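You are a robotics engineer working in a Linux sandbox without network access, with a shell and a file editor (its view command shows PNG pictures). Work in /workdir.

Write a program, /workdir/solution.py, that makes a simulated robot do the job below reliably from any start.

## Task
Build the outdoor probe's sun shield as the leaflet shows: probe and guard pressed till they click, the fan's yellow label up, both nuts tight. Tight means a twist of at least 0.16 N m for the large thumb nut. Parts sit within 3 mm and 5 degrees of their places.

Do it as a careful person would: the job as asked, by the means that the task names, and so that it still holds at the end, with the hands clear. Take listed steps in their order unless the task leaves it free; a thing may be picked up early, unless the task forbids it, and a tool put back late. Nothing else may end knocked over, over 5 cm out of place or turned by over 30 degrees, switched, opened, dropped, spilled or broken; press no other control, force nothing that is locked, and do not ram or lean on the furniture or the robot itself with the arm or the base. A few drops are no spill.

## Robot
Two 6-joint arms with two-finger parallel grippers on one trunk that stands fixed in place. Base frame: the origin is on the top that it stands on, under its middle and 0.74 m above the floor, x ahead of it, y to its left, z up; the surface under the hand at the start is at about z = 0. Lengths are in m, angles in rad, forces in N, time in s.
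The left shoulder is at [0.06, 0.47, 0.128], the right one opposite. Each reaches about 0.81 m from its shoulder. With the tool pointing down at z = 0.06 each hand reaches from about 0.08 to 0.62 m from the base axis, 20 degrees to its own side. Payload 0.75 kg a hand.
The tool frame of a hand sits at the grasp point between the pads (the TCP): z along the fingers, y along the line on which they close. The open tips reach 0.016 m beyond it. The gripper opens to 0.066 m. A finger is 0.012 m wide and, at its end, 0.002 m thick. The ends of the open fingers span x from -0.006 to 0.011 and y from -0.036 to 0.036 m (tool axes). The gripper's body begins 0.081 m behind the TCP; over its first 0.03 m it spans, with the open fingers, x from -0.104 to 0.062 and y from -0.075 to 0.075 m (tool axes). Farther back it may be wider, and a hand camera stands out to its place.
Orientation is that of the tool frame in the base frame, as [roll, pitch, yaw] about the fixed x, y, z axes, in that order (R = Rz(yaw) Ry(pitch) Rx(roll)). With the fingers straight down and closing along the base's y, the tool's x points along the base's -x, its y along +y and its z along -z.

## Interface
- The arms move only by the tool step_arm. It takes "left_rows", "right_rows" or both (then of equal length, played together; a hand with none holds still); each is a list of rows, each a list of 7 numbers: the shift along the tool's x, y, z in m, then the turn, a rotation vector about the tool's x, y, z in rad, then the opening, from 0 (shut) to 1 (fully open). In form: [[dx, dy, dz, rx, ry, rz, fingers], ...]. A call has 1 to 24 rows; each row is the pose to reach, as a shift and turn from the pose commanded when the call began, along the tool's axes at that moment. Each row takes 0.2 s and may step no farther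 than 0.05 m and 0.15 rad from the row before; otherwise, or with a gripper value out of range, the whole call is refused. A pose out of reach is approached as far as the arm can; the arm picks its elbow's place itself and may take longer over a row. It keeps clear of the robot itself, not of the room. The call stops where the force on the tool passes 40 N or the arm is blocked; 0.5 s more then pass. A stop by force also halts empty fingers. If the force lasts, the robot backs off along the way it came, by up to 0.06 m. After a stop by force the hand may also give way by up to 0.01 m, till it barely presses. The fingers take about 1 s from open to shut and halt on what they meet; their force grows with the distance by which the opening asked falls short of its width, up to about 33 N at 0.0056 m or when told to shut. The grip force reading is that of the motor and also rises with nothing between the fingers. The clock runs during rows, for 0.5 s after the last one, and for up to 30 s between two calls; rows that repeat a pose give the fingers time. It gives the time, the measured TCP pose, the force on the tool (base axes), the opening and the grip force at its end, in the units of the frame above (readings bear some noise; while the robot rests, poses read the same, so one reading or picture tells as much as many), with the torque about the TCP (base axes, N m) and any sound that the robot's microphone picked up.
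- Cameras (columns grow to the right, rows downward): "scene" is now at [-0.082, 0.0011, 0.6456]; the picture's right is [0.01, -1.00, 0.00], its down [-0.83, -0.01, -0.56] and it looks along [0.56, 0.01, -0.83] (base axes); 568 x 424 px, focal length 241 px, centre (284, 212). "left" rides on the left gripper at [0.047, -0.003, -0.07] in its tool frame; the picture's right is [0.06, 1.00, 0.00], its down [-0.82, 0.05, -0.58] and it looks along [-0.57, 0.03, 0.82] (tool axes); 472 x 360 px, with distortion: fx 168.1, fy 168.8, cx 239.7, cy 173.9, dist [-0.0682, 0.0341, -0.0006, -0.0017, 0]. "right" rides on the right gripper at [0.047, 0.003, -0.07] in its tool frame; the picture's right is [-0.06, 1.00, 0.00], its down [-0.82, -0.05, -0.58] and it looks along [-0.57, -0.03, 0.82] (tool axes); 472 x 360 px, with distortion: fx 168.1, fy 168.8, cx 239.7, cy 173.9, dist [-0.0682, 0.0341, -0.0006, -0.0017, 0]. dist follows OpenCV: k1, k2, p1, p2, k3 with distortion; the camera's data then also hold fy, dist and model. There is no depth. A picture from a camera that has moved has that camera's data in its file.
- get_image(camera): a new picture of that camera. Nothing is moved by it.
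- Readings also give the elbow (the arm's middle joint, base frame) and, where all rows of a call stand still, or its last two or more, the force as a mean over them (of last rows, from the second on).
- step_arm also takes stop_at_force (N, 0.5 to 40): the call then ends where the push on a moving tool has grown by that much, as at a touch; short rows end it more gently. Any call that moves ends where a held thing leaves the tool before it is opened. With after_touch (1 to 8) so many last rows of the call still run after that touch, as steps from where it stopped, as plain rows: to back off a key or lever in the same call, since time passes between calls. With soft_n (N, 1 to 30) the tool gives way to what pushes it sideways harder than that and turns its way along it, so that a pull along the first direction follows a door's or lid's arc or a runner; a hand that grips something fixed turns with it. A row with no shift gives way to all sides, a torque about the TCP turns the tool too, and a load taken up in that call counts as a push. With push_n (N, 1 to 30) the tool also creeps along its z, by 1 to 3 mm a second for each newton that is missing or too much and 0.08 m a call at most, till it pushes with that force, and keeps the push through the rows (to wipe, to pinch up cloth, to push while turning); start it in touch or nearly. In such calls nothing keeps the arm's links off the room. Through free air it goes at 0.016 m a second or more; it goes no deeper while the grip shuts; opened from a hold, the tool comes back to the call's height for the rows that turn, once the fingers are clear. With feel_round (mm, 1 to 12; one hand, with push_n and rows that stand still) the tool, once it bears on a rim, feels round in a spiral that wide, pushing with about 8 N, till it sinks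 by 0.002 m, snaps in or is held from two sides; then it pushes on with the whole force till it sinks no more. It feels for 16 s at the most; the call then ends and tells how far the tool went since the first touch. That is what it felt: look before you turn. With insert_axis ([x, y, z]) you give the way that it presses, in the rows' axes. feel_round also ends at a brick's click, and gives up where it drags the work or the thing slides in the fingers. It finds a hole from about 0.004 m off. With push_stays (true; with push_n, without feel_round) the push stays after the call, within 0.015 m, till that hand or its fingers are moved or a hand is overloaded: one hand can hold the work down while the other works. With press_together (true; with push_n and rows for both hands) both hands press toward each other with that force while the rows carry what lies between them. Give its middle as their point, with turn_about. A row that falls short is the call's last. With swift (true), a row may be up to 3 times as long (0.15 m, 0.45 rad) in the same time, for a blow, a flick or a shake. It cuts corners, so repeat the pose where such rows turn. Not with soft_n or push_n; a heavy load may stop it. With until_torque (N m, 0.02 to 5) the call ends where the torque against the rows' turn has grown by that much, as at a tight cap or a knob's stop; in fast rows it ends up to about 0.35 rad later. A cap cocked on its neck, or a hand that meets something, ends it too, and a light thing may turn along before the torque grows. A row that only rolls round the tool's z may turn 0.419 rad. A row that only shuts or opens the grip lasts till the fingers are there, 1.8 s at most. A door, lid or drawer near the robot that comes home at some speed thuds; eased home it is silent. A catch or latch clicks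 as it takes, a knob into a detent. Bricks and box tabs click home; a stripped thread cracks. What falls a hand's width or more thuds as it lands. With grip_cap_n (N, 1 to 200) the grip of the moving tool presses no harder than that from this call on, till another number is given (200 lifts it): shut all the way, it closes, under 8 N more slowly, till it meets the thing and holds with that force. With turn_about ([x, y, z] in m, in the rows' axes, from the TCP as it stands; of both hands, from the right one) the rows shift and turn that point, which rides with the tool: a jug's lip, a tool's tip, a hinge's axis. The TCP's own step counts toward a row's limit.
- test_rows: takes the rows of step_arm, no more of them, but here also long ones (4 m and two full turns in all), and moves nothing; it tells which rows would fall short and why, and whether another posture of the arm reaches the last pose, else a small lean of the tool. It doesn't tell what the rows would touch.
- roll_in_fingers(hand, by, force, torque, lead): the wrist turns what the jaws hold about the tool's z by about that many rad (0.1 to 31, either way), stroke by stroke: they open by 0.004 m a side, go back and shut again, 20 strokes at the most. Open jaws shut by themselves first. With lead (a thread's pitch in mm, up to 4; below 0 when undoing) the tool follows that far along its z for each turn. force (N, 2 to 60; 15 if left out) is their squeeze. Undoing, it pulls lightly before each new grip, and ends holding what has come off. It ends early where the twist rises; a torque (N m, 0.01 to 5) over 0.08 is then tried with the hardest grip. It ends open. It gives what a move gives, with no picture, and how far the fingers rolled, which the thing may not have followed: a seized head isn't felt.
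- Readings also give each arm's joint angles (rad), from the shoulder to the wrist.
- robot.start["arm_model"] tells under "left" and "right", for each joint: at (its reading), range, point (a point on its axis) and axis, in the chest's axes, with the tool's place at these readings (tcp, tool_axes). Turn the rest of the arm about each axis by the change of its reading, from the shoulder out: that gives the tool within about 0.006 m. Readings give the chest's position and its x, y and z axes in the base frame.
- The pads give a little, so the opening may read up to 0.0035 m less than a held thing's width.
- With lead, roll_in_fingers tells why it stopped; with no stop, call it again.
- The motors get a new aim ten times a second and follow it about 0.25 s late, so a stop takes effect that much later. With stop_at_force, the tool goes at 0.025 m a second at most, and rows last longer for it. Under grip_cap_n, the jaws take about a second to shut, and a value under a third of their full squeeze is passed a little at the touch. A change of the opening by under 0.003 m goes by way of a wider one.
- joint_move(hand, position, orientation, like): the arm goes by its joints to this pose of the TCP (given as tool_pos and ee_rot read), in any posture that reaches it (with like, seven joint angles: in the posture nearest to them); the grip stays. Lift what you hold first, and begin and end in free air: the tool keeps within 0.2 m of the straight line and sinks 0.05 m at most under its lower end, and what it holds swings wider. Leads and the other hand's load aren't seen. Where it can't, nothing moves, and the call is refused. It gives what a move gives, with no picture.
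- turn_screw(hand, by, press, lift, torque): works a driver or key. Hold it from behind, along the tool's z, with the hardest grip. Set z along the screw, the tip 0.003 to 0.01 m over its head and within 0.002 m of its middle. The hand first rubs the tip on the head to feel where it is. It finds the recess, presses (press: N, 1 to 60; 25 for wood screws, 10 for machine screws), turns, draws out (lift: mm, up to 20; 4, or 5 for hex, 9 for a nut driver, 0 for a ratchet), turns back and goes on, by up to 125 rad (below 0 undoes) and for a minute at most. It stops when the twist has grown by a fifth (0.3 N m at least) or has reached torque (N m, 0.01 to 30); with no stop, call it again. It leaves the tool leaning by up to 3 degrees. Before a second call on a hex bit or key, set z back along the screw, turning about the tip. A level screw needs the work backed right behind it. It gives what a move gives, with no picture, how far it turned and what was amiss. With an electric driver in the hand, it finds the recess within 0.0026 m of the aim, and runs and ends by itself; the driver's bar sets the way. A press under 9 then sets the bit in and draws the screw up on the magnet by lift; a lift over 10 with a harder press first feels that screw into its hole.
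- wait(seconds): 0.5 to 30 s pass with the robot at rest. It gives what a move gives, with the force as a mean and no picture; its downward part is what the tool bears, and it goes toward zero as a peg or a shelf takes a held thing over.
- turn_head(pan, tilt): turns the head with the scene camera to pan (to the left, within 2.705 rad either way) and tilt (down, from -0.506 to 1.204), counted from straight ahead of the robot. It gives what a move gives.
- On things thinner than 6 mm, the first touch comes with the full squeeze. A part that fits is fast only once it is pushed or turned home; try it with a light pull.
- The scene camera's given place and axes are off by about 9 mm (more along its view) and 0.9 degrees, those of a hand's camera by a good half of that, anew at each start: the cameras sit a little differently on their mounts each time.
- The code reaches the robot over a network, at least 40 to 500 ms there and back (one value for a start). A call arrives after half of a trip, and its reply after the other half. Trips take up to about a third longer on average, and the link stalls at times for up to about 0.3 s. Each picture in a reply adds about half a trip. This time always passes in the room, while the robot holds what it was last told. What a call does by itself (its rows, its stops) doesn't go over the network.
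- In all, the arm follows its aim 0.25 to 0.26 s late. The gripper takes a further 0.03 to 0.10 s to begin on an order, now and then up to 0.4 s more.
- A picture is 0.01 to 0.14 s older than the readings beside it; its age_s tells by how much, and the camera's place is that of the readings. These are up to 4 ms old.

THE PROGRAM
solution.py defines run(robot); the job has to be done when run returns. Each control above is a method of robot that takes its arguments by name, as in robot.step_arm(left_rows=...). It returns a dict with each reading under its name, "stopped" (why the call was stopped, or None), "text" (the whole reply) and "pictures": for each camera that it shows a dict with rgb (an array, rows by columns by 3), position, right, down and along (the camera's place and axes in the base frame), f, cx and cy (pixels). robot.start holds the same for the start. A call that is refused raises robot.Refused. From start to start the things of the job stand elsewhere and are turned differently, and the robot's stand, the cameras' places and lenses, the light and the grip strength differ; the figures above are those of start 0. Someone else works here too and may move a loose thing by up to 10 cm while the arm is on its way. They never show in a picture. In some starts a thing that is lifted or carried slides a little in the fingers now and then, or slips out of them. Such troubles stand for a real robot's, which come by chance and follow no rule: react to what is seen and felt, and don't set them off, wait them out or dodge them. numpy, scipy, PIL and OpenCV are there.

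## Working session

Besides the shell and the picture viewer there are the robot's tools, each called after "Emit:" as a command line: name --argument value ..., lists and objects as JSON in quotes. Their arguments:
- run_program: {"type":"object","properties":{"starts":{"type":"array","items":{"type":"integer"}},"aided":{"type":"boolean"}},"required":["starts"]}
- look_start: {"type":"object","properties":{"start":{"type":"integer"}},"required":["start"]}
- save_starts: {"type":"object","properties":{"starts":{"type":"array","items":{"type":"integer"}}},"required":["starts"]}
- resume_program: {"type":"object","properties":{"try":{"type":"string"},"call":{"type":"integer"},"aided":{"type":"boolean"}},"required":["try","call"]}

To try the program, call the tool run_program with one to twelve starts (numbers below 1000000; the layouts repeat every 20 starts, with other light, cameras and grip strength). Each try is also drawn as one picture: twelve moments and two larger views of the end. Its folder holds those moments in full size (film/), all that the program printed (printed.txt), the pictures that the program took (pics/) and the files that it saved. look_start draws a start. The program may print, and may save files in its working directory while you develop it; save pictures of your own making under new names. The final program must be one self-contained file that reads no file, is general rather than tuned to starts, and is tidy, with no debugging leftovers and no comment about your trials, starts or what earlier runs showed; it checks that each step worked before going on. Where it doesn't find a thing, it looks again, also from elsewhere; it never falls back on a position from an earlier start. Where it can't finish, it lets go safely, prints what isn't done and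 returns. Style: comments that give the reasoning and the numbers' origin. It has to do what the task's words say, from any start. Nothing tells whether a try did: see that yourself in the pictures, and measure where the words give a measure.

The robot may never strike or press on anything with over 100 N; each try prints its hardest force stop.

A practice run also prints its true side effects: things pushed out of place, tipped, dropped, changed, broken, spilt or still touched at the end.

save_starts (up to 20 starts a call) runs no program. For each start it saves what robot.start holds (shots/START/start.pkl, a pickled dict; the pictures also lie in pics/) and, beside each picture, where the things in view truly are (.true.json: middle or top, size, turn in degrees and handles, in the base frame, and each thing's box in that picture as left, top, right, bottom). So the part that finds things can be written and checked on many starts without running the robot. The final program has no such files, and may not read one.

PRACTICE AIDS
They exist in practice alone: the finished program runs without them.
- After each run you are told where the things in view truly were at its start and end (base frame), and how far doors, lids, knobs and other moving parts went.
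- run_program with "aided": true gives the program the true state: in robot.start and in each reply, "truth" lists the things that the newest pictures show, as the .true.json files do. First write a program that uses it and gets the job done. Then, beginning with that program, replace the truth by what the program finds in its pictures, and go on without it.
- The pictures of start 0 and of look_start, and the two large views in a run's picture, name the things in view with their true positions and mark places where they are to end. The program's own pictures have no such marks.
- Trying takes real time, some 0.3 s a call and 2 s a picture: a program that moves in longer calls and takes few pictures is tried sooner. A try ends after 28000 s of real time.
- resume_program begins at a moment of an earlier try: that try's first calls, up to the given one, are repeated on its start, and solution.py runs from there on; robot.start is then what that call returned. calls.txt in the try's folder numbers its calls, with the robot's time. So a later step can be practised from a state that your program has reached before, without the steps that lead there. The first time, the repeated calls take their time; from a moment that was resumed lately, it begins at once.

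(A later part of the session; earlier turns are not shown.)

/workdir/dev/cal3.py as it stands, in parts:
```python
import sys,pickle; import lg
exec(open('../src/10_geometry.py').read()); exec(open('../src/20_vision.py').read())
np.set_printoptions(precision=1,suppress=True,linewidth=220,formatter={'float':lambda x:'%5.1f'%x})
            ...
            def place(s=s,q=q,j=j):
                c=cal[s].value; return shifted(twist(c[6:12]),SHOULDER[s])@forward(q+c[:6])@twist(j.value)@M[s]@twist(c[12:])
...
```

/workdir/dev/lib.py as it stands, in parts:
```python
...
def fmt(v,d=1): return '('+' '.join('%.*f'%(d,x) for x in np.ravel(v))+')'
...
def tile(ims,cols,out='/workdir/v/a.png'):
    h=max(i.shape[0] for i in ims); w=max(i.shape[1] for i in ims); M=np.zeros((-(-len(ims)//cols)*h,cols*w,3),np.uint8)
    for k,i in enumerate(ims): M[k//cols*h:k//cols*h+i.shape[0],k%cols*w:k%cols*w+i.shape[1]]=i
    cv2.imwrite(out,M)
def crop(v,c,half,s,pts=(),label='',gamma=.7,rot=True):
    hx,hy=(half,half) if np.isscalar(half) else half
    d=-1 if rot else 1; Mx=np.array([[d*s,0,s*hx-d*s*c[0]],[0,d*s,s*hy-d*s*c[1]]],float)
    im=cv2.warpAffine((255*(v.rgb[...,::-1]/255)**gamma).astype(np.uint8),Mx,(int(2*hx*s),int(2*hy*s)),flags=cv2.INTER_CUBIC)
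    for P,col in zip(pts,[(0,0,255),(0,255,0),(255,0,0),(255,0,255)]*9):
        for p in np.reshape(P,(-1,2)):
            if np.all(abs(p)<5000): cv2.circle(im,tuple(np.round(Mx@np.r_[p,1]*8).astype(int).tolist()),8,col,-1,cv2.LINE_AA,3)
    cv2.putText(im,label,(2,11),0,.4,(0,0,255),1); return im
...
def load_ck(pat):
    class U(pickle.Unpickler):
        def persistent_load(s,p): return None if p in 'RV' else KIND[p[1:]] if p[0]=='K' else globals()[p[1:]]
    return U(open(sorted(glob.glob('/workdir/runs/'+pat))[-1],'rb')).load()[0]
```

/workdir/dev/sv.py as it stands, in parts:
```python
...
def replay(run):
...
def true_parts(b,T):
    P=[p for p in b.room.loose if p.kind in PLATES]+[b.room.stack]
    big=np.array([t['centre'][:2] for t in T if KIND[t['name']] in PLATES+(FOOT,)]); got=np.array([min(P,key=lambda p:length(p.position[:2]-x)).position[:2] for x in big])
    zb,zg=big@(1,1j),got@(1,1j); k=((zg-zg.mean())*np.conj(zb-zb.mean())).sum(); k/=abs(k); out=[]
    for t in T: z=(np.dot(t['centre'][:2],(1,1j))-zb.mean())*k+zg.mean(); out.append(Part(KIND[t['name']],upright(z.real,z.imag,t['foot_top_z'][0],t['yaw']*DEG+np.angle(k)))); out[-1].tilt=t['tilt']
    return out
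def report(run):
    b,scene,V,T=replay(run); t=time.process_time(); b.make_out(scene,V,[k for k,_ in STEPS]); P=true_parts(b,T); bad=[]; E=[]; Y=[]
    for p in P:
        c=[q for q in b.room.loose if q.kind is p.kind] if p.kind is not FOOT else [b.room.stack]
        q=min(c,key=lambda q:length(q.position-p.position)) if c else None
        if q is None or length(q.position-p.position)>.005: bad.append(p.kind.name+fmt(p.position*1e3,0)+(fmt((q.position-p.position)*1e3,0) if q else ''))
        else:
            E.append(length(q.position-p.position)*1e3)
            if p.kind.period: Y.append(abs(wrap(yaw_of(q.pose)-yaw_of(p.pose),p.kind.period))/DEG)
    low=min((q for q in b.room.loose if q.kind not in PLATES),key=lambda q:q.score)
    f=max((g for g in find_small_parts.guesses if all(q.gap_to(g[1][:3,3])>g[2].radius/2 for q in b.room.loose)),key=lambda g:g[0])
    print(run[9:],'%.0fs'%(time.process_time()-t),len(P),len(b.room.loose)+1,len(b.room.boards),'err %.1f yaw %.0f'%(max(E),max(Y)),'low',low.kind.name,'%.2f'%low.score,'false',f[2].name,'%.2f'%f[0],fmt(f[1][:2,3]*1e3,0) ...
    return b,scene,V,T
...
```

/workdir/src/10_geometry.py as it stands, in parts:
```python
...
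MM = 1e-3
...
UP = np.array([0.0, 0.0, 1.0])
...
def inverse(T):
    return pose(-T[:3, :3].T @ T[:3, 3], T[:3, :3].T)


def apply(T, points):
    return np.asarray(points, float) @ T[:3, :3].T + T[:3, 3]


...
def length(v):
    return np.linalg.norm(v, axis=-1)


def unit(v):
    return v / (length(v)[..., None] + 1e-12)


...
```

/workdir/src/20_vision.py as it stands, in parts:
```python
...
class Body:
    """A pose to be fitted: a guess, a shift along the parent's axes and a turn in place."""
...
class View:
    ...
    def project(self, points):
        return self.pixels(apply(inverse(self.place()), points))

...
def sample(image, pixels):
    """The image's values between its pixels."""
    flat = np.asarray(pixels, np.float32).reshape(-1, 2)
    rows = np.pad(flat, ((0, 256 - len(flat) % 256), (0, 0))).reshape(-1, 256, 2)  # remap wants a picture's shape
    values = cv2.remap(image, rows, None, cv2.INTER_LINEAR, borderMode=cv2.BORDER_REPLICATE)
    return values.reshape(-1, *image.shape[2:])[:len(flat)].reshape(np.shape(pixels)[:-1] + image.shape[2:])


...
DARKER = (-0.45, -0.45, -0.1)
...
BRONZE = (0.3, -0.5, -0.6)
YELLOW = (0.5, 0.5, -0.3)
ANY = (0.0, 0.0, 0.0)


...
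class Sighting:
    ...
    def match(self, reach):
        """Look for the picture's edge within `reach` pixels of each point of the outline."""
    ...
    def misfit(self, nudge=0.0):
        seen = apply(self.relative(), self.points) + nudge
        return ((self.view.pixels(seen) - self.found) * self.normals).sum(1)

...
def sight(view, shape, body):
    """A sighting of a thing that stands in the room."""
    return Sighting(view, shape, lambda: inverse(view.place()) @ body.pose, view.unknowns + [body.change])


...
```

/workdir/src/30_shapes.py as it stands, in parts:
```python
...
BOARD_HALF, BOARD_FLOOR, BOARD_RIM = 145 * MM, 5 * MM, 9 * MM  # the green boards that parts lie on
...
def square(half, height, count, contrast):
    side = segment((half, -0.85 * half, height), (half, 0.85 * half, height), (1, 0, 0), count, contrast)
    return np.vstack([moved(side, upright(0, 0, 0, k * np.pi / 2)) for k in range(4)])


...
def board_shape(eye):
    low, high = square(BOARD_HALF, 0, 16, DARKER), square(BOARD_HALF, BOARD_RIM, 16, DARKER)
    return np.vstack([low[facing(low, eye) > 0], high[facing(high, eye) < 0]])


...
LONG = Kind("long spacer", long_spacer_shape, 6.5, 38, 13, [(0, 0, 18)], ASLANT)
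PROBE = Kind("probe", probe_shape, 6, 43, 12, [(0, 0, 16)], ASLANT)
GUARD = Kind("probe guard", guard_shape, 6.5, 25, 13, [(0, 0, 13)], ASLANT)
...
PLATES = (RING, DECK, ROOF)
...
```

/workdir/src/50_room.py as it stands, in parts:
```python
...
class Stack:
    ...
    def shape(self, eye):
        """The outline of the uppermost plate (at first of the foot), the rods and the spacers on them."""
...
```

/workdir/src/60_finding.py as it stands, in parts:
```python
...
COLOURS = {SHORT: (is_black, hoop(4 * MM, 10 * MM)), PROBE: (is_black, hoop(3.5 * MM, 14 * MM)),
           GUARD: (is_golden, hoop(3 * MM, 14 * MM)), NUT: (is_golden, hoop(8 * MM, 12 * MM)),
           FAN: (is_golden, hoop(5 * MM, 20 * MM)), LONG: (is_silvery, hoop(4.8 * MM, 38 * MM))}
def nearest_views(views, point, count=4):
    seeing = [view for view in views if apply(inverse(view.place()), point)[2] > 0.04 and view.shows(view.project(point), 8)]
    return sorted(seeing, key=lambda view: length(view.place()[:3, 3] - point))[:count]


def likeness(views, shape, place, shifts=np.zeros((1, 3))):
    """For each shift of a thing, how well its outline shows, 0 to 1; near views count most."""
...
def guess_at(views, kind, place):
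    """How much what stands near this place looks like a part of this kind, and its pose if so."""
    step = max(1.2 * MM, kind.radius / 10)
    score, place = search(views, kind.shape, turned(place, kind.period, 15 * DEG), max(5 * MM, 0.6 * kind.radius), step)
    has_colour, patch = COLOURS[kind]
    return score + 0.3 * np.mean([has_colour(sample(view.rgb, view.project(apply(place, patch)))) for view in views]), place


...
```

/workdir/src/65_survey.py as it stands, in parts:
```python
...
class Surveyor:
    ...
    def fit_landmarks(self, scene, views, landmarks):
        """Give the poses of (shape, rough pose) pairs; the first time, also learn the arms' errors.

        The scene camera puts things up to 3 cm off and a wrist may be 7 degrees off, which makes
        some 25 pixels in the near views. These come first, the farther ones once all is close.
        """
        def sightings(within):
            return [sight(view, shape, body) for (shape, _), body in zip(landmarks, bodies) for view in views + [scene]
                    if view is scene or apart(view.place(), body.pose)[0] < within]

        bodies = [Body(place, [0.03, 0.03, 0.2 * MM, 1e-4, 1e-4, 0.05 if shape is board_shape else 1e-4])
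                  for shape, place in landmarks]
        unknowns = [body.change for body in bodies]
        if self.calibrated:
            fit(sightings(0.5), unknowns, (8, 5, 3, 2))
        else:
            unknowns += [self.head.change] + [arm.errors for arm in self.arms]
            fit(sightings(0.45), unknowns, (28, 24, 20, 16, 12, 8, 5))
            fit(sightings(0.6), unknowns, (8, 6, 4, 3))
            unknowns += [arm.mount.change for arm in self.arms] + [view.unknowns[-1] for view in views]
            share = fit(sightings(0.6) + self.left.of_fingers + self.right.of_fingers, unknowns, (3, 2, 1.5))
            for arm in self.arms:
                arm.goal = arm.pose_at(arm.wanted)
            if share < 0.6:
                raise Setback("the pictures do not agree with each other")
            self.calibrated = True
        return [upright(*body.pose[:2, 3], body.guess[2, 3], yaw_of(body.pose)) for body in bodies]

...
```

Emit:
run_program --starts '[100,101,102,103,104,105,106,107,108,109]' --aided true

```text
start 100: the program ran to its end; ended at 91 s after 54 calls; force stops 0; side effects: none; picture: runs/024_start100/film.png
truly, at the start (base frame, m): shield foot middle [0.367, 0.107, 0.073], turned -90.0 degrees; louvre ring middle [0.269, 0.362, 0.012], turned 20.0 degrees; short spacer middle [0.4, -0.283, 0.013], turned 159.0 degrees; short spacer middle [0.276, -0.041, 0.013], turned -76.0 degrees; louvre ring middle [0.231, 0.134, 0.007], turned 90.0 degrees; short spacer middle [0.34, -0.149, 0.013], turned -76.0 degrees; short spacer middle [0.163, 0.02, 0.008], turned 165.0 degrees; louvre ring middle [0.409, 0.444, 0.012], turned -85.0 degrees; short spacer middle [0.422, 0.004, 0.008], turned -77.0 degrees; short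 spacer middle [0.458, -0.261, 0.013], turned -53.0 degrees; fan deck middle [0.421, 0.305, 0.017], turned -85.0 degrees; small fan middle [0.485, 0.096, 0.01], turned 47.0 degrees; shield roof middle [0.432, -0.083, 0.019], turned -90.0 degrees; long spacer middle [0.37, -0.304, 0.019], turned 140.0 degrees; long spacer middle [0.373, -0.187, 0.024], turned 149.0 degrees; long probe middle [0.178, -0.209, 0.022], turned -161.0 degrees
truly, at the end (base frame, m): shield foot middle [0.367, 0.107, 0.073], turned -90.0 degrees; louvre ring middle [0.269, 0.362, 0.012], turned 20.0 degrees; short spacer middle [0.4, -0.283, 0.013], turned 159.0 degrees; short spacer middle [0.276, -0.041, 0.013], turned -76.0 degrees; louvre ring middle [0.231, 0.134, 0.007], turned 90.0 degrees; short spacer middle [0.34, -0.149, 0.013], turned -76.0 degrees; short spacer middle [0.163, 0.02, 0.008], turned 165.0 degrees; louvre ring middle [0.409, 0.444, 0.012], turned -85.0 degrees; fan deck middle [0.421, 0.305, 0.017], turned -85.0 degrees; small fan middle [0.485, 0.096, 0.01], turned 47.0 degrees; shield roof middle [0.432, -0.083, 0.019], turned -90.0 degrees; long spacer middle [0.37, -0.304, 0.019], turned 140.0 degrees; long spacer middle [0.373, -0.187, 0.024], turned 149.0 degrees; long probe middle [0.178, -0.209, 0.022], turned -161.0 degrees; sintered probe guard middle [0.233, 0.224, 0.018], turned 169.0 degrees; large thumb nut middle [0.098, -0.157, 0.007], turned 95.0 degrees
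real 87 s cpu 2 s

start 101: the program ran to its end; ended at 109 s after 54 calls; force stops 0; side effects: none; picture: runs/024_start101/film.png
truly, at the start (base frame, m): shield foot middle [0.395, 0.092, 0.073], turned -86.0 degrees; louvre ring middle [0.259, 0.424, 0.012], turned -79.0 degrees; short spacer middle [0.215, 0.129, 0.008], turned 70.0 degrees; short spacer middle [0.246, 0.05, 0.008], turned 151.0 degrees; louvre ring middle [0.285, 0.286, 0.012], turned -79.0 degrees; short spacer middle [0.415, -0.193, 0.013], turned -56.0 degrees; short spacer middle [0.519, -0.231, 0.008], turned -14.0 degrees; louvre ring middle [0.396, 0.45, 0.012], turned -79.0 degrees; short spacer middle [0.299, -0.266, 0.013], turned -88.0 degrees; short spacer middle [0.19, 0.093, 0.008], turned 36.0 degrees; fan deck middle [0.422, 0.313, 0.017], turned -79.0 degrees; small fan middle [0.114, -0.119, 0.01], turned -65.0 degrees; shield roof middle [0.423, -0.098, 0.019], turned -176.0 degrees; long spacer middle [0.1, -0.199, 0.019], turned -34.0 degrees; long spacer middle [0.563, -0.189, 0.019], turned -119.0 degrees; long probe middle [0.34, -0.012, 0.027], turned 118.0 degrees
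truly, at the end (base frame, m): shield foot middle [0.395, 0.092, 0.073], turned -86.0 degrees; louvre ring middle [0.259, 0.424, 0.012], turned -79.0 degrees; short spacer middle [0.215, 0.129, 0.008], turned 70.0 degrees; short spacer middle [0.246, 0.05, 0.008], turned 151.0 degrees; louvre ring middle [0.285, 0.286, 0.012], turned -79.0 degrees; short spacer middle [0.415, -0.193, 0.013], turned -56.0 degrees; louvre ring middle [0.396, 0.45, 0.012], turned -79.0 degrees; short spacer middle [0.299, -0.266, 0.013], turned -88.0 degrees; short spacer middle [0.19, 0.093, 0.008], turned 36.0 degrees; fan deck middle [0.422, 0.313, 0.017], turned -79.0 degrees; small fan middle [0.114, -0.119, 0.01], turned -65.0 degrees; shield roof middle [0.423, -0.098, 0.019], turned -176.0 degrees; long spacer middle [0.1, -0.199, 0.019], turned -34.0 degrees; long spacer middle [0.563, -0.189, 0.019], turned -119.0 degrees; long probe middle [0.34, -0.012, 0.027], turned 118.0 degrees; sintered probe guard middle [0.146, 0.123, 0.013], turned 60.0 degrees
real 94 s cpu 2 s

start 102: the program ran to its end; ended at 95 s after 54 calls; force stops 0; side effects: none; picture: runs/024_start102/film.png
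truly, at the start (base frame, m): shield foot middle [0.369, 0.101, 0.073], turned -90.0 degrees; louvre ring middle [0.286, 0.422, 0.012], turned -95.0 degrees; short spacer middle [0.652, -0.189, 0.008], turned -149.0 degrees; short spacer middle [0.219, 0.131, 0.008], turned -137.0 degrees; louvre ring middle [0.261, 0.274, 0.012], turned -171.0 degrees; short spacer middle [0.134, -0.235, 0.008], turned 150.0 degrees; short spacer middle [0.436, -0.245, 0.013], turned 24.0 degrees; louvre ring middle [0.426, 0.41, 0.012], turned -95.0 degrees; short spacer middle [0.197, 0.027, 0.008], turned -54.0 degrees; short spacer middle [0.252, 0.069, 0.008], turned 150.0 degrees; fan deck middle [0.413, 0.27, 0.017], turned -95.0 degrees; small fan middle [0.108, -0.167, 0.01], turned 88.0 degrees; shield roof middle [0.432, -0.083, 0.019], turned -90.0 degrees; long spacer middle [0.326, -0.078, 0.024], turned -10.0 degrees; long spacer middle [0.293, -0.169, 0.024], turned -150.0 degrees; long probe middle [0.498, 0.135, 0.022], turned 146.0 degrees
truly, at the end (base frame, m): shield foot middle [0.369, 0.101, 0.073], turned -90.0 degrees; louvre ring middle [0.286, 0.422, 0.012], turned -95.0 degrees; short spacer middle [0.652, -0.189, 0.008], turned -149.0 degrees; short spacer middle [0.219, 0.131, 0.008], turned -137.0 degrees; louvre ring middle [0.261, 0.274, 0.012], turned -171.0 degrees; short spacer middle [0.134, -0.235, 0.008], turned 150.0 degrees; short spacer middle [0.436, -0.245, 0.013], turned 24.0 degrees; louvre ring middle [0.426, 0.41, 0.012], turned -95.0 degrees; short spacer middle [0.197, 0.027, 0.008], turned -54.0 degrees; short spacer middle [0.252, 0.069, 0.008], turned 150.0 degrees; fan deck middle [0.413, 0.27, 0.017], turned -95.0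 degrees; small fan middle [0.108, -0.167, 0.01], turned 88.0 degrees; shield roof middle [0.432, -0.083, 0.019], turned -90.0 degrees; long spacer middle [0.326, -0.078, 0.024], turned -10.0 degrees; long spacer middle [0.293, -0.169, 0.024], turned -150.0 degrees; sintered probe guard middle [0.166, -0.042, 0.013], turned -89.0 degrees
real 82 s cpu 3 s

start 103: the program ran to its end; ended at 94 s after 54 calls; force stops 0; side effects: none; picture: runs/024_start103/film.png
truly, at the start (base frame, m): shield foot middle [0.393, 0.071, 0.073], turned 172.0 degrees; louvre ring middle [0.283, 0.391, 0.012], turned -92.0 degrees; short spacer middle [0.156, 0.033, 0.008], turned -50.0 degrees; short spacer middle [0.232, -0.032, 0.008], turned -51.0 degrees; louvre ring middle [0.279, 0.252, 0.012], turned -92.0 degrees; short spacer middle [0.316, -0.353, 0.008], turned -110.0 degrees; short spacer middle [0.437, -0.244, 0.013], turned 164.0 degrees; louvre ring middle [0.423, 0.388, 0.012], turned -92.0 degrees; short spacer middle [0.256, 0.081, 0.008], turned -111.0 degrees; fan deck middle [0.419, 0.248, 0.017], turned -92.0 degrees; small fan middle [0.296, -0.277, 0.015], turned 121.0 degrees; shield roof middle [0.432, -0.133, 0.019], turned -90.0 degrees; long spacer middle [0.617, -0.315, 0.019], turned -77.0 degrees; long spacer middle [0.215, -0.336, 0.019], turned -78.0 degrees; long probe middle [0.129, 0.096, 0.022], turned -37.0 degrees; sintered probe guard middle [0.293, -0.219, 0.018], turned -36.0 degrees
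truly, at the end (base frame, m): shield foot middle [0.393, 0.071, 0.073], turned 172.0 degrees; louvre ring middle [0.283, 0.391, 0.012], turned -92.0 degrees; short spacer middle [0.156, 0.033, 0.008], turned -50.0 degrees; short spacer middle [0.232, -0.032, 0.008], turned -51.0 degrees; louvre ring middle [0.279, 0.252, 0.012], turned -92.0 degrees; short spacer middle [0.316, -0.353, 0.008], turned -110.0 degrees; short spacer middle [0.437, -0.244, 0.013], turned 164.0 degrees; louvre ring middle [0.423, 0.388, 0.012], turned -92.0 degrees; short spacer middle [0.193, -0.14, 0.008], turned -7.0 degrees; short spacer middle [0.256, 0.081, 0.008], turned -111.0 degrees; fan deck middle [0.419, 0.248, 0.017], turned -92.0 degrees; small fan middle [0.296, -0.277, 0.015], turned 121.0 degrees; shield roof middle [0.432, -0.133, 0.019], turned -90.0 degrees; long spacer middle [0.617, -0.315, 0.019], turned -77.0 degrees; long spacer middle [0.215, -0.336, 0.019], turned -78.0 degrees; long probe middle [0.129, 0.096, 0.022], turned -37.0 degrees
real 87 s cpu 3 s

start 104: the program ran to its end; ended at 100 s after 54 calls; force stops 0; side effects: none; picture: runs/024_start104/film.png
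truly, at the start (base frame, m): shield foot middle [0.362, 0.098, 0.073], turned 101.0 degrees; louvre ring middle [0.263, 0.447, 0.012], turned -85.0 degrees; short spacer middle [0.233, -0.282, 0.013], turned 61.0 degrees; short spacer middle [0.582, -0.188, 0.008], turned 164.0 degrees; louvre ring middle [0.275, 0.307, 0.012], turned -85.0 degrees; short spacer middle [0.266, -0.073, 0.013], turned 139.0 degrees; short spacer middle [0.155, -0.189, 0.008], turned -24.0 degrees; louvre ring middle [0.402, 0.459, 0.012], turned -85.0 degrees; short spacer middle [0.329, -0.272, 0.013], turned -159.0 degrees; short spacer middle [0.663, -0.206, 0.008], turned 135.0 degrees; fan deck middle [0.415, 0.32, 0.017], turned -85.0 degrees; small fan middle [0.219, 0.122, 0.01], turned 40.0 degrees; shield roof middle [0.432, -0.083, 0.019], turned -90.0 degrees; long spacer middle [0.272, -0.028, 0.024], turned 29.0 degrees; long spacer middle [0.269, -0.259, 0.024], turned 134.0 degrees; long probe middle [0.521, -0.148, 0.022], turned -22.0 degrees
truly, at the end (base frame, m): shield foot middle [0.362, 0.098, 0.073], turned 101.0 degrees; louvre ring middle [0.263, 0.447, 0.012], turned -85.0 degrees; short spacer middle [0.233, -0.282, 0.013], turned 61.0 degrees; louvre ring middle [0.275, 0.307, 0.012], turned -85.0 degrees; short spacer middle [0.266, -0.073, 0.013], turned 139.0 degrees; short spacer middle [0.155, -0.189, 0.008], turned -24.0 degrees; louvre ring middle [0.402, 0.459, 0.012], turned -85.0 degrees; short spacer middle [0.329, -0.272, 0.013], turned -159.0 degrees; fan deck middle [0.415, 0.32, 0.017], turned -85.0 degrees; small fan middle [0.219, 0.122, 0.01], turned 40.0 degrees; shield roof middle [0.432, -0.083, 0.019], turned -90.0 degrees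; long spacer middle [0.272, -0.028, 0.024], turned 29.0 degrees; long spacer middle [0.269, -0.259, 0.024], turned 134.0 degrees; sintered probe guard middle [0.294, -0.113, 0.018], turned 90.0 degrees; large thumb nut middle [0.49, 0.098, 0.007], turned 149.0 degrees; large thumb nut middle [0.107, -0.209, 0.007], turned -148.0 degrees
real 88 s cpu 2 s

start 105: the program ran to its end; ended at 95 s after 54 calls; force stops 0; side effects: none; picture: runs/024_start105/film.png
truly, at the start (base frame, m): shield foot middle [0.378, 0.105, 0.073], turned -89.0 degrees; louvre ring middle [0.262, 0.444, 0.012], turned -83.0 degrees; short spacer middle [0.335, -0.021, 0.013], turned 175.0 degrees; louvre ring middle [0.28, 0.305, 0.012], turned -83.0 degrees; short spacer middle [0.152, -0.195, 0.008], turned -132.0 degrees; short spacer middle [0.196, -0.053, 0.008], turned 26.0 degrees; louvre ring middle [0.401, 0.461, 0.012], turned -83.0 degrees; short spacer middle [0.269, 0.193, 0.008], turned -50.0 degrees; short spacer middle [0.5, 0.026, 0.008], turned 2.0 degrees; fan deck middle [0.419, 0.322, 0.017], turned -83.0 degrees; small fan middle [0.42, -0.218, 0.015], turned -94.0 degrees; shield roof middle [0.432, -0.083, 0.019], turned -90.0 degrees; long spacer middle [0.47, 0.107, 0.019], turned 129.0 degrees; long spacer middle [0.281, -0.111, 0.024], turned 34.0 degrees; long probe middle [0.5, 0.072, 0.022], turned -5.0 degrees; sintered probe guard middle [0.24, -0.179, 0.018], turned -99.0 degrees
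truly, at the end (base frame, m): shield foot middle [0.378, 0.105, 0.073], turned -89.0 degrees; louvre ring middle [0.262, 0.444, 0.012], turned -83.0 degrees; short spacer middle [0.134, -0.089, 0.008], turned 27.0 degrees; louvre ring middle [0.28, 0.305, 0.012], turned -83.0 degrees; short spacer middle [0.152, -0.195, 0.008], turned -132.0 degrees; short spacer middle [0.196, -0.053, 0.008], turned 26.0 degrees; louvre ring middle [0.401, 0.461, 0.012], turned -83.0 degrees; short spacer middle [0.269, 0.193, 0.008], turned -50.0 degrees; fan deck middle [0.419, 0.322, 0.017], turned -83.0 degrees; small fan middle [0.42, -0.218, 0.015], turned -94.0 degrees; shield roof middle [0.432, -0.083, 0.019], turned -90.0 degrees; long spacer middle [0.47, 0.107, 0.019], turned 129.0 degrees; long spacer middle [0.281, -0.111, 0.024], turned 34.0 degrees; sintered probe guard middle [0.24, -0.179, 0.018], turned -99.0 degrees; large thumb nut middle [0.341, -0.271, 0.012], turned -53.0 degrees; large thumb nut middle [0.279, -0.262, 0.012], turned -104.0 degrees
real 84 s cpu 2 s

start 106: the program ran to its end; ended at 101 s after 54 calls; force stops 0; side effects: none; picture: runs/024_start106/film.png
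truly, at the start (base frame, m): shield foot middle [0.253, 0.107, 0.073], turned -7.0 degrees; louvre ring middle [0.302, 0.432, 0.012], turned -90.0 degrees; short spacer middle [0.547, -0.165, 0.008], turned -69.0 degrees; louvre ring middle [0.302, 0.292, 0.012], turned -90.0 degrees; short spacer middle [0.253, -0.03, 0.013], turned 143.0 degrees; short spacer middle [0.27, -0.194, 0.013], turned 58.0 degrees; louvre ring middle [0.442, 0.431, 0.012], turned -90.0 degrees; short spacer middle [0.167, -0.281, 0.008], turned -166.0 degrees; fan deck middle [0.442, 0.291, 0.017], turned -90.0 degrees; small fan middle [0.343, -0.218, 0.015], turned 18.0 degrees; shield roof middle [0.432, -0.083, 0.019], turned -90.0 degrees; long spacer middle [0.45, 0.045, 0.019], turned -3.0 degrees; long spacer middle [0.385, -0.279, 0.024], turned -93.0 degrees; long probe middle [0.233, -0.146, 0.027], turned -96.0 degrees; sintered probe guard middle [0.102, -0.086, 0.013], turned -55.0 degrees; large thumb nut middle [0.405, 0.202, 0.007], turned -122.0 degrees
truly, at the end (base frame, m): shield foot middle [0.253, 0.107, 0.073], turned -7.0 degrees; louvre ring middle [0.302, 0.432, 0.012], turned -90.0 degrees; louvre ring middle [0.302, 0.292, 0.012], turned -90.0 degrees; short spacer middle [0.253, -0.03, 0.013], turned 143.0 degrees; short spacer middle [0.27, -0.194, 0.013], turned 58.0 degrees; louvre ring middle [0.442, 0.431, 0.012], turned -90.0 degrees; short spacer middle [0.43, 0.007, 0.008], turned 172.0 degrees; short spacer middle [0.167, -0.281, 0.008], turned -166.0 degrees; fan deck middle [0.442, 0.291, 0.017], turned -90.0 degrees; small fan middle [0.343, -0.218, 0.015], turned 18.0 degrees; shield roof middle [0.432, -0.083, 0.019], turned -90.0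 degrees; long spacer middle [0.45, 0.045, 0.019], turned -3.0 degrees; long spacer middle [0.385, -0.279, 0.024], turned -93.0 degrees; long probe middle [0.233, -0.146, 0.027], turned -96.0 degrees; sintered probe guard middle [0.102, -0.086, 0.013], turned -55.0 degrees; large thumb nut middle [0.405, 0.202, 0.007], turned -122.0 degrees
real 86 s cpu 2 s

start 107: the program ran to its end; ended at 109 s after 54 calls; force stops 0; side effects: none; picture: runs/024_start107/film.png
truly, at the start (base frame, m): shield foot middle [0.366, 0.106, 0.073], turned 84.0 degrees; louvre ring middle [0.29, 0.445, 0.012], turned -99.0 degrees; short spacer middle [0.345, -0.213, 0.013], turned 172.0 degrees; short spacer middle [0.189, -0.244, 0.008], turned 135.0 degrees; louvre ring middle [0.267, 0.306, 0.012], turned -99.0 degrees; short spacer middle [0.347, -0.164, 0.013], turned 107.0 degrees; short spacer middle [0.424, -0.221, 0.013], turned 74.0 degrees; louvre ring middle [0.428, 0.422, 0.012], turned -99.0 degrees; short spacer middle [0.159, 0.062, 0.008], turned -11.0 degrees; short spacer middle [0.192, -0.065, 0.008], turned 94.0 degrees; fan deck middle [0.405, 0.284, 0.017], turned -99.0 degrees; small fan middle [0.597, -0.163, 0.01], turned -129.0 degrees; shield roof middle [0.432, -0.083, 0.019], turned -90.0 degrees; long spacer middle [0.326, -0.058, 0.024], turned -55.0 degrees; long spacer middle [0.587, -0.241, 0.019], turned -156.0 degrees; long probe middle [0.493, 0.123, 0.022], turned -34.0 degrees
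truly, at the end (base frame, m): shield foot middle [0.366, 0.106, 0.073], turned 84.0 degrees; louvre ring middle [0.29, 0.445, 0.012], turned -99.0 degrees; short spacer middle [0.345, -0.213, 0.013], turned 172.0 degrees; short spacer middle [0.189, -0.244, 0.008], turned 135.0 degrees; louvre ring middle [0.267, 0.306, 0.012], turned -99.0 degrees; short spacer middle [0.347, -0.164, 0.013], turned 107.0 degrees; short spacer middle [0.424, -0.221, 0.013], turned 74.0 degrees; louvre ring middle [0.428, 0.422, 0.012], turned -99.0 degrees; short spacer middle [0.159, 0.062, 0.008], turned -11.0 degrees; short spacer middle [0.192, -0.065, 0.008], turned 94.0 degrees; fan deck middle [0.405, 0.284, 0.017], turned -99.0 degrees; small fan middle [0.597, -0.163, 0.01], turned -129.0 degrees; shield roof middle [0.432, -0.083, 0.019], turned -90.0 degrees; long spacer middle [0.326, -0.058, 0.024], turned -55.0 degrees; long spacer middle [0.587, -0.241, 0.019], turned -156.0 degrees; sintered probe guard middle [0.279, -0.231, 0.018], turned -114.0 degrees
real 94 s cpu 2 s

start 108: the program ran to its end; ended at 110 s after 54 calls; force stops 0; side effects: none; picture: runs/024_start108/film.png
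truly, at the start (base frame, m): shield foot middle [0.386, 0.132, 0.073], turned 86.0 degrees; louvre ring middle [0.295, 0.44, 0.012], turned -90.0 degrees; short spacer middle [0.431, -0.033, 0.013], turned -154.0 degrees; short spacer middle [0.099, -0.252, 0.008], turned -8.0 degrees; louvre ring middle [0.294, 0.3, 0.012], turned -90.0 degrees; short spacer middle [0.375, -0.207, 0.013], turned 117.0 degrees; short spacer middle [0.43, 0.004, 0.008], turned -9.0 degrees; louvre ring middle [0.435, 0.439, 0.012], turned -90.0 degrees; short spacer middle [0.633, -0.192, 0.008], turned -60.0 degrees; fan deck middle [0.434, 0.299, 0.017], turned -90.0 degrees; small fan middle [0.446, -0.121, 0.015], turned -167.0 degrees; shield roof middle [0.164, 0.094, 0.014], turned -96.0 degrees; long spacer middle [0.081, -0.099, 0.019], turned -65.0 degrees; long spacer middle [0.312, -0.252, 0.024], turned -84.0 degrees; large thumb nut middle [0.366, -0.097, 0.012], turned 63.0 degrees; large thumb nut middle [0.409, -0.248, 0.012], turned 10.0 degrees
truly, at the end (base frame, m): shield foot middle [0.386, 0.132, 0.073], turned 86.0 degrees; louvre ring middle [0.295, 0.44, 0.012], turned -90.0 degrees; short spacer middle [0.431, -0.033, 0.013], turned -154.0 degrees; short spacer middle [0.099, -0.252, 0.008], turned -8.0 degrees; louvre ring middle [0.294, 0.3, 0.012], turned -90.0 degrees; short spacer middle [0.375, -0.207, 0.013], turned 117.0 degrees; louvre ring middle [0.435, 0.439, 0.012], turned -90.0 degrees; short spacer middle [0.129, 0.004, 0.008], turned -27.0 degrees; fan deck middle [0.434, 0.299, 0.017], turned -90.0 degrees; small fan middle [0.446, -0.121, 0.015], turned -167.0 degrees; shield roof middle [0.164, 0.094, 0.014], turned -96.0 degrees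; long spacer middle [0.081, -0.099, 0.019], turned -65.0 degrees; long spacer middle [0.312, -0.252, 0.024], turned -84.0 degrees; long probe middle [0.203, -0.174, 0.022], turned -52.0 degrees; large thumb nut middle [0.366, -0.097, 0.012], turned 63.0 degrees; large thumb nut middle [0.409, -0.248, 0.012], turned 10.0 degrees
real 89 s cpu 2 s

start 109: the program ran to its end; ended at 102 s after 54 calls; force stops 0; side effects: none; picture: runs/024_start109/film.png
truly, at the start (base frame, m): shield foot middle [0.373, 0.114, 0.073], turned -88.0 degrees; louvre ring middle [0.27, 0.438, 0.012], turned -91.0 degrees; short spacer middle [0.133, -0.102, 0.008], turned -87.0 degrees; short spacer middle [0.409, -0.266, 0.013], turned 126.0 degrees; louvre ring middle [0.268, 0.298, 0.012], turned -91.0 degrees; short spacer middle [0.41, -0.307, 0.008], turned -165.0 degrees; louvre ring middle [0.41, 0.436, 0.012], turned -91.0 degrees; short spacer middle [0.162, -0.248, 0.008], turned 2.0 degrees; short spacer middle [0.601, -0.158, 0.008], turned 164.0 degrees; fan deck middle [0.408, 0.296, 0.017], turned -91.0 degrees; small fan middle [0.581, -0.22, 0.01], turned 89.0 degrees; shield roof middle [0.432, -0.083, 0.019], turned -90.0 degrees; long spacer middle [0.492, 0.029, 0.019], turned -102.0 degrees; long spacer middle [0.31, -0.015, 0.024], turned -98.0 degrees; long probe middle [0.231, -0.213, 0.027], turned 9.0 degrees; sintered probe guard middle [0.433, 0.007, 0.013], turned -30.0 degrees
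truly, at the end (base frame, m): shield foot middle [0.373, 0.114, 0.073], turned -88.0 degrees; louvre ring middle [0.27, 0.438, 0.012], turned -91.0 degrees; short spacer middle [0.133, -0.102, 0.008], turned -87.0 degrees; short spacer middle [0.409, -0.266, 0.013], turned 126.0 degrees; louvre ring middle [0.268, 0.298, 0.012], turned -91.0 degrees; short spacer middle [0.164, 0.002, 0.008], turned 171.0 degrees; louvre ring middle [0.41, 0.436, 0.012], turned -91.0 degrees; short spacer middle [0.162, -0.248, 0.008], turned 2.0 degrees; short spacer middle [0.601, -0.158, 0.008], turned 164.0 degrees; fan deck middle [0.408, 0.296, 0.017], turned -91.0 degrees; small fan middle [0.581, -0.22, 0.01], turned 89.0 degrees; shield roof middle [0.432, -0.083, 0.019], turned -90.0 degrees; long spacer middle [0.492, 0.029, 0.019], turned -102.0 degrees; long spacer middle [0.31, -0.015, 0.024], turned -98.0 degrees; long probe middle [0.231, -0.213, 0.027], turned 9.0 degrees; sintered probe guard middle [0.433, 0.007, 0.013], turned -30.0 degrees
real 88 s cpu 2 s
```

```bash
cd /workdir && sed -i 's|if p.kind.period: Y.append(abs(wrap(yaw_of(q.pose)-yaw_of(p.pose),p.kind.period))/DEG)|if p.kind.period: Y.append((abs(wrap(yaw_of(q.pose)-yaw_of(p.pose),p.kind.period))/DEG,p.kind.name))|; s|yaw %.0f.%(max(E),max(Y))|yaw %.0f %s\x27%(max(E),*max(Y))|' dev/sv.py && export OMP_NUM_THREADS=1; python dev/sv.py runs/024_start10[0-4] & python dev/sv.py runs/024_start10[5-9]; wait
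```

```text
105 22s 19 19 2 err 1.6 yaw 4 fan low long spacer 0.71 false probe 0.51 (26 -375) [] []
100 23s 19 19 2 err 1.5 yaw 2 fan low long spacer 0.69 false probe 0.54 (29 -373) [] []
106 22s 19 19 2 err 1.5 yaw 3 fan low long spacer 0.62 false probe 0.54 (20 -375) [] []
101 23s 18 18 2 err 2.5 yaw 5 fan low long spacer 0.65 false probe 0.50 (99 -375) ['long spacer(559 -194 0)(-465 -8 0)'] []
107 25s 19 19 2 err 2.0 yaw 6 fan low long spacer 0.60 false probe 0.51 (27 -373) [] []
102 25s 19 19 2 err 3.8 yaw 2 fan low long spacer 0.84 false probe 0.56 (103 -375) [] []
108 25s 19 18 2 err 4.3 yaw 2 fan low long spacer 0.64 false probe 0.51 (22 371) ['probe guard(457 -303 0)'] []
103 26s 19 19 2 err 1.5 yaw 1 fan deck low long spacer 0.51 false probe 0.50 (105 -371) [] []
109 25s 19 19 2 err 3.6 yaw 1 louvre ring low probe 0.68 false probe 0.53 (25 372) [] []
rss 190
104 25s 19 19 2 err 4.4 yaw 5 fan low long spacer 0.76 false probe 0.50 (105 -374) [] []
rss 187
```

```bash
cd /workdir && cat >> dev/sv.py <<'EOF'
def cached(run):
    b,scene,V,T=replay(run); c=load_ck(run+'/room.pkl')
    for a,x in zip(b.arms,c.arms): a.errors.value=x.errors.value; a.mount.change.value=x.mount.change.value
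    b.head.change.value=c.head.change.value; b.room=c.room; b.calibrated=True
    return b,scene,V,true_parts(b,T)
EOF
cat > /tmp/a.py <<'EOF'
exec(open('/workdir/dev/sv.py').read())
ims=[]
for k in (101,103,106,107,108,109):
    b,scene,V,P=cached('024_start%d'%k)
    for p in P:
        if p.kind is LONG and k<108 or (k,p.kind) in((108,GUARD),(109,PROBE)):
            N=nearest_views(V,p.position+UP*.015); s,T=guess_at(N,p.kind,p.pose)
            for v in (N+N[-1:]*4)[:4]:
                e=p.kind.shape(apply(inverse(T),v.place()[:3,3])); c=COLOURS[p.kind]
                ims.append(crop(v,v.project(p.position+UP*.02),22,5,[v.project(apply(T,e[::2,:3]))],'%d %.2f e%.2f c%.2f d%.0f'%(k,s,likeness([v],p.kind.shape,T)[0],c[0](sample(v.rgb,v.project(apply(T,c[1])))).mean(),1e3*length(v.place()[:3,3]-p.position)),1))
tile(ims,8)
EOF
python /tmp/a.py
```

```text
(no output)
```

View /workdir/v/a.png

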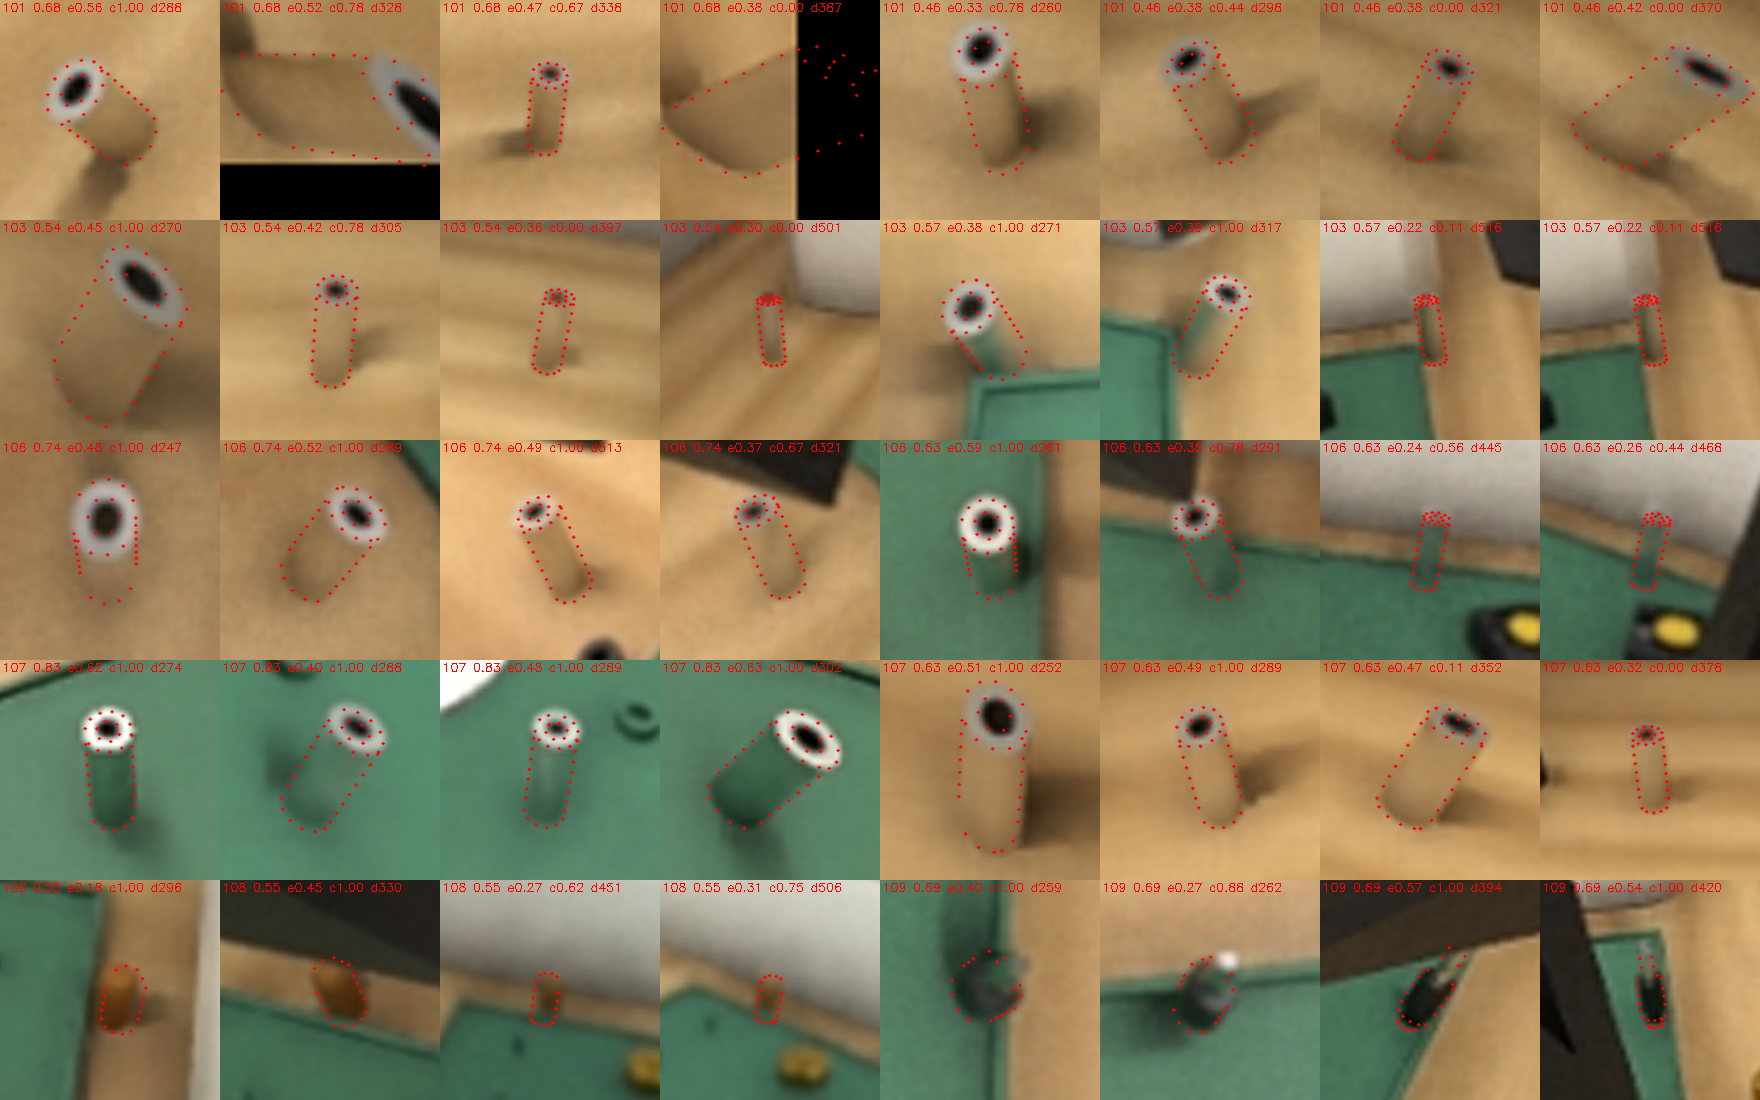

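```bash
cd /workdir && cat > /tmp/a.py <<'EOF'
exec(open('/workdir/dev/sv.py').read())
R={}; ims=[]
for k in (101,102,104,108,109):
    b,scene,V,P=cached('024_start%d'%k)
    for v in V:
        for n,sh,T in [('board',board_shape,B) for B in b.room.boards]+[('plate',plate_rim,p.pose) for p in b.room.loose if p.kind in PLATES]+[('foot',foot_rim,b.room.stack.pose)]:
            s=sight(v,sh,Body(T,[1]*6)); s.match(3)
            if not len(s.points): continue
            eye=apply(inverse(T),v.place()[:3,3]); m=s.misfit(); d=length(eye-s.points)
            out=unit(s.points*(1,1,0)) if n!='board' else np.round(s.points/.145*.501)*(1,1,0)
            f=((eye-s.points)*out).sum(1)/(eye-s.points)[:,2]
            for lo,hi in((-9,-1),(-1,-.4),(-.4,0),(0,.4),(.4,1),(1,9)): R.setdefault((n,v.arm.side),{}).setdefault(lo,[]).extend(m[(f>lo)&(f<=hi)&(d<.45)])
    if k==108:
        for v in V[:2]:
            B=min(b.room.boards,key=lambda B:B[1,3]); ims.append(crop(v,(236,100),(150,100),3,[v.project(apply(B,board_shape(apply(inverse(B),v.place()[:3,3]))[:,:3]))],gamma=1))
for n,a in R.items(): print(n,['%.2f+-%.2f(%d)'%(np.median(x),np.std(x),len(x)) for x in a.values() if len(x)])
tile(ims,2)
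EOF
python /tmp/a.py
```

```text
('board', 'right') ['0.19+-0.53(52)', '0.43+-0.70(485)', '0.79+-1.36(261)', '-1.64+-1.14(74)', '0.16+-0.94(18)']
('plate', 'right') ['-0.50+-0.31(48)', '-0.34+-0.24(250)', '-0.20+-0.27(172)', '-0.11+-0.42(146)', '0.04+-0.36(152)', '-0.48+-0.81(21)']
('foot', 'right') ['-0.44+-0.57(176)', '-0.17+-0.26(150)', '-0.04+-0.45(169)', '0.37+-0.73(82)', '0.80+-0.41(292)', '0.92+-0.59(105)']
('board', 'left') ['0.31+-0.68(171)', '0.81+-0.77(460)', '0.32+-0.63(431)', '-0.20+-1.09(103)', '-0.36+-0.49(224)', '0.03+-1.13(49)']
('plate', 'left') ['-0.26+-0.23(143)', '-0.13+-0.21(1029)', '-0.09+-0.21(990)', '-0.12+-0.25(751)', '-0.07+-0.22(464)', '-0.31+-0.57(37)']
('foot', 'left') ['-0.34+-0.49(102)', '-0.40+-0.49(312)', '-0.06+-0.42(360)', '0.50+-0.30(137)', '0.76+-0.31(166)', '0.70+-0.17(2)']
```

View /workdir/v/a.png

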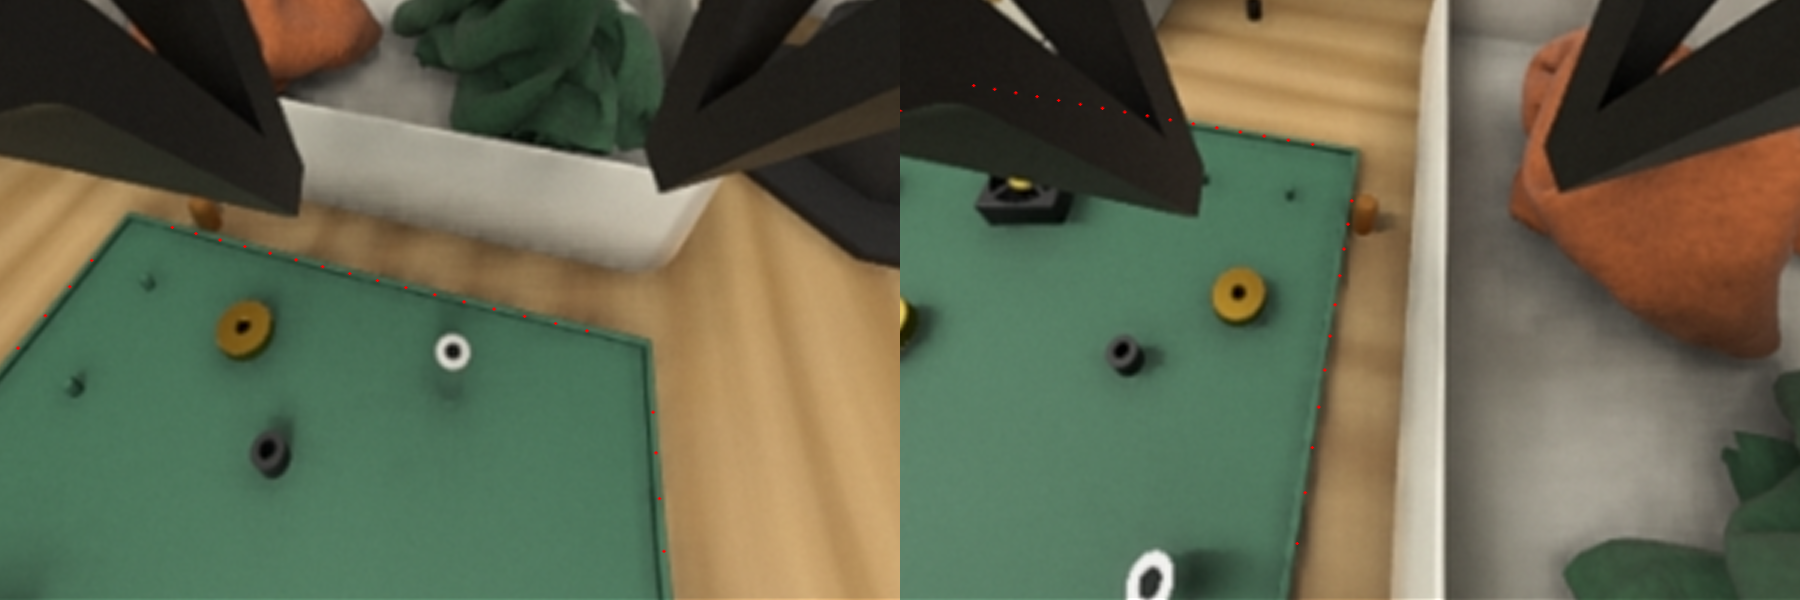

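```bash
cd /workdir && python - <<'EOF'
s=open('src/20_vision.py').read()
s=s.replace("YELLOW = (0.5, 0.5, -0.3)\n","YELLOW = (0.5, 0.5, -0.3)\nGREENER = (-0.9, 0.9, 0.0)\n")
open('src/20_vision.py','w').write(s)
s=open('src/30_shapes.py').read()
s=s.replace("square(BOARD_HALF, 0, 16, DARKER), square(BOARD_HALF, BOARD_RIM, 16, DARKER)","square(BOARD_HALF, 0, 16, GREENER), square(BOARD_HALF, BOARD_RIM, 16, GREENER)")
open('src/30_shapes.py','w').write(s)
s=open('src/65_survey.py').read()
s=s.replace("[0.03, 0.03, 0.2 * MM, 1e-4, 1e-4,","[0.03, 0.03, 1e-5, 1e-5, 1e-5,")
open('src/65_survey.py','w').write(s)
EOF
cat > /tmp/a.py <<'EOF'
exec(open('/workdir/dev/sv.py').read())
R={}
for k in range(100+int(sys.argv[1]),110,2):
    b,scene,V,T=replay('024_start%d'%k); c=load_ck('024_start%d/room.pkl'%k)
    M=[(board_shape,B) for B in c.room.boards]+[(plate_rim,p.pose) for p in c.room.loose if p.kind in PLATES]+[(foot_rim,c.room.stack.pose)]
    Q=b.fit_landmarks(scene,V,M)
    for v in V:
        for (sh,_),T in zip(M,Q):
            n=sh.__name__; s=sight(v,sh,Body(T,[1]*6)); s.match(2)
            if not len(s.points): continue
            eye=apply(inverse(T),v.place()[:3,3]); m=s.misfit(); d=length(eye-s.points); p0=s.points
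            out=unit(s.points*(1,1,0)) if n!='board_shape' else np.round(s.points/.145*.51)*(1,1,0)
            f=((eye-s.points)*out).sum(1)>0
            s.points=p0+out*MM; a=s.misfit()-m; s.points=p0+UP*MM; z=s.misfit()-m
            R.setdefault(n,[]).append(np.c_[a,z*f,z*~f,m][d<.45])
for n,a in R.items():
    a=np.vstack(a); x=least_squares(lambda x:a[:,:3]@x+a[:,3],np.zeros(3),loss='cauchy',f_scale=.5); print(n,len(a),'dR, dz near, dz far',fmt(x.x,2),'%.2f -> %.2f'%(np.median(abs(a[:,3])),np.median(abs(x.fun))))
EOF
export OMP_NUM_THREADS=1; python /tmp/a.py 0 & python /tmp/a.py 1; wait
```

```text
board_shape 2320 dR, dz near, dz far (-0.04 0.80 -0.16) 0.15 -> 0.15
plate_rim 4272 dR, dz near, dz far (0.07 -0.55 0.11) 0.13 -> 0.11
foot_rim 1918 dR, dz near, dz far (0.01 1.02 0.09) 0.18 -> 0.14
board_shape 2389 dR, dz near, dz far (-0.01 0.66 -0.21) 0.13 -> 0.12
plate_rim 4347 dR, dz near, dz far (0.03 -0.66 0.15) 0.12 -> 0.10
foot_rim 2259 dR, dz near, dz far (0.04 1.02 0.11) 0.21 -> 0.14
```

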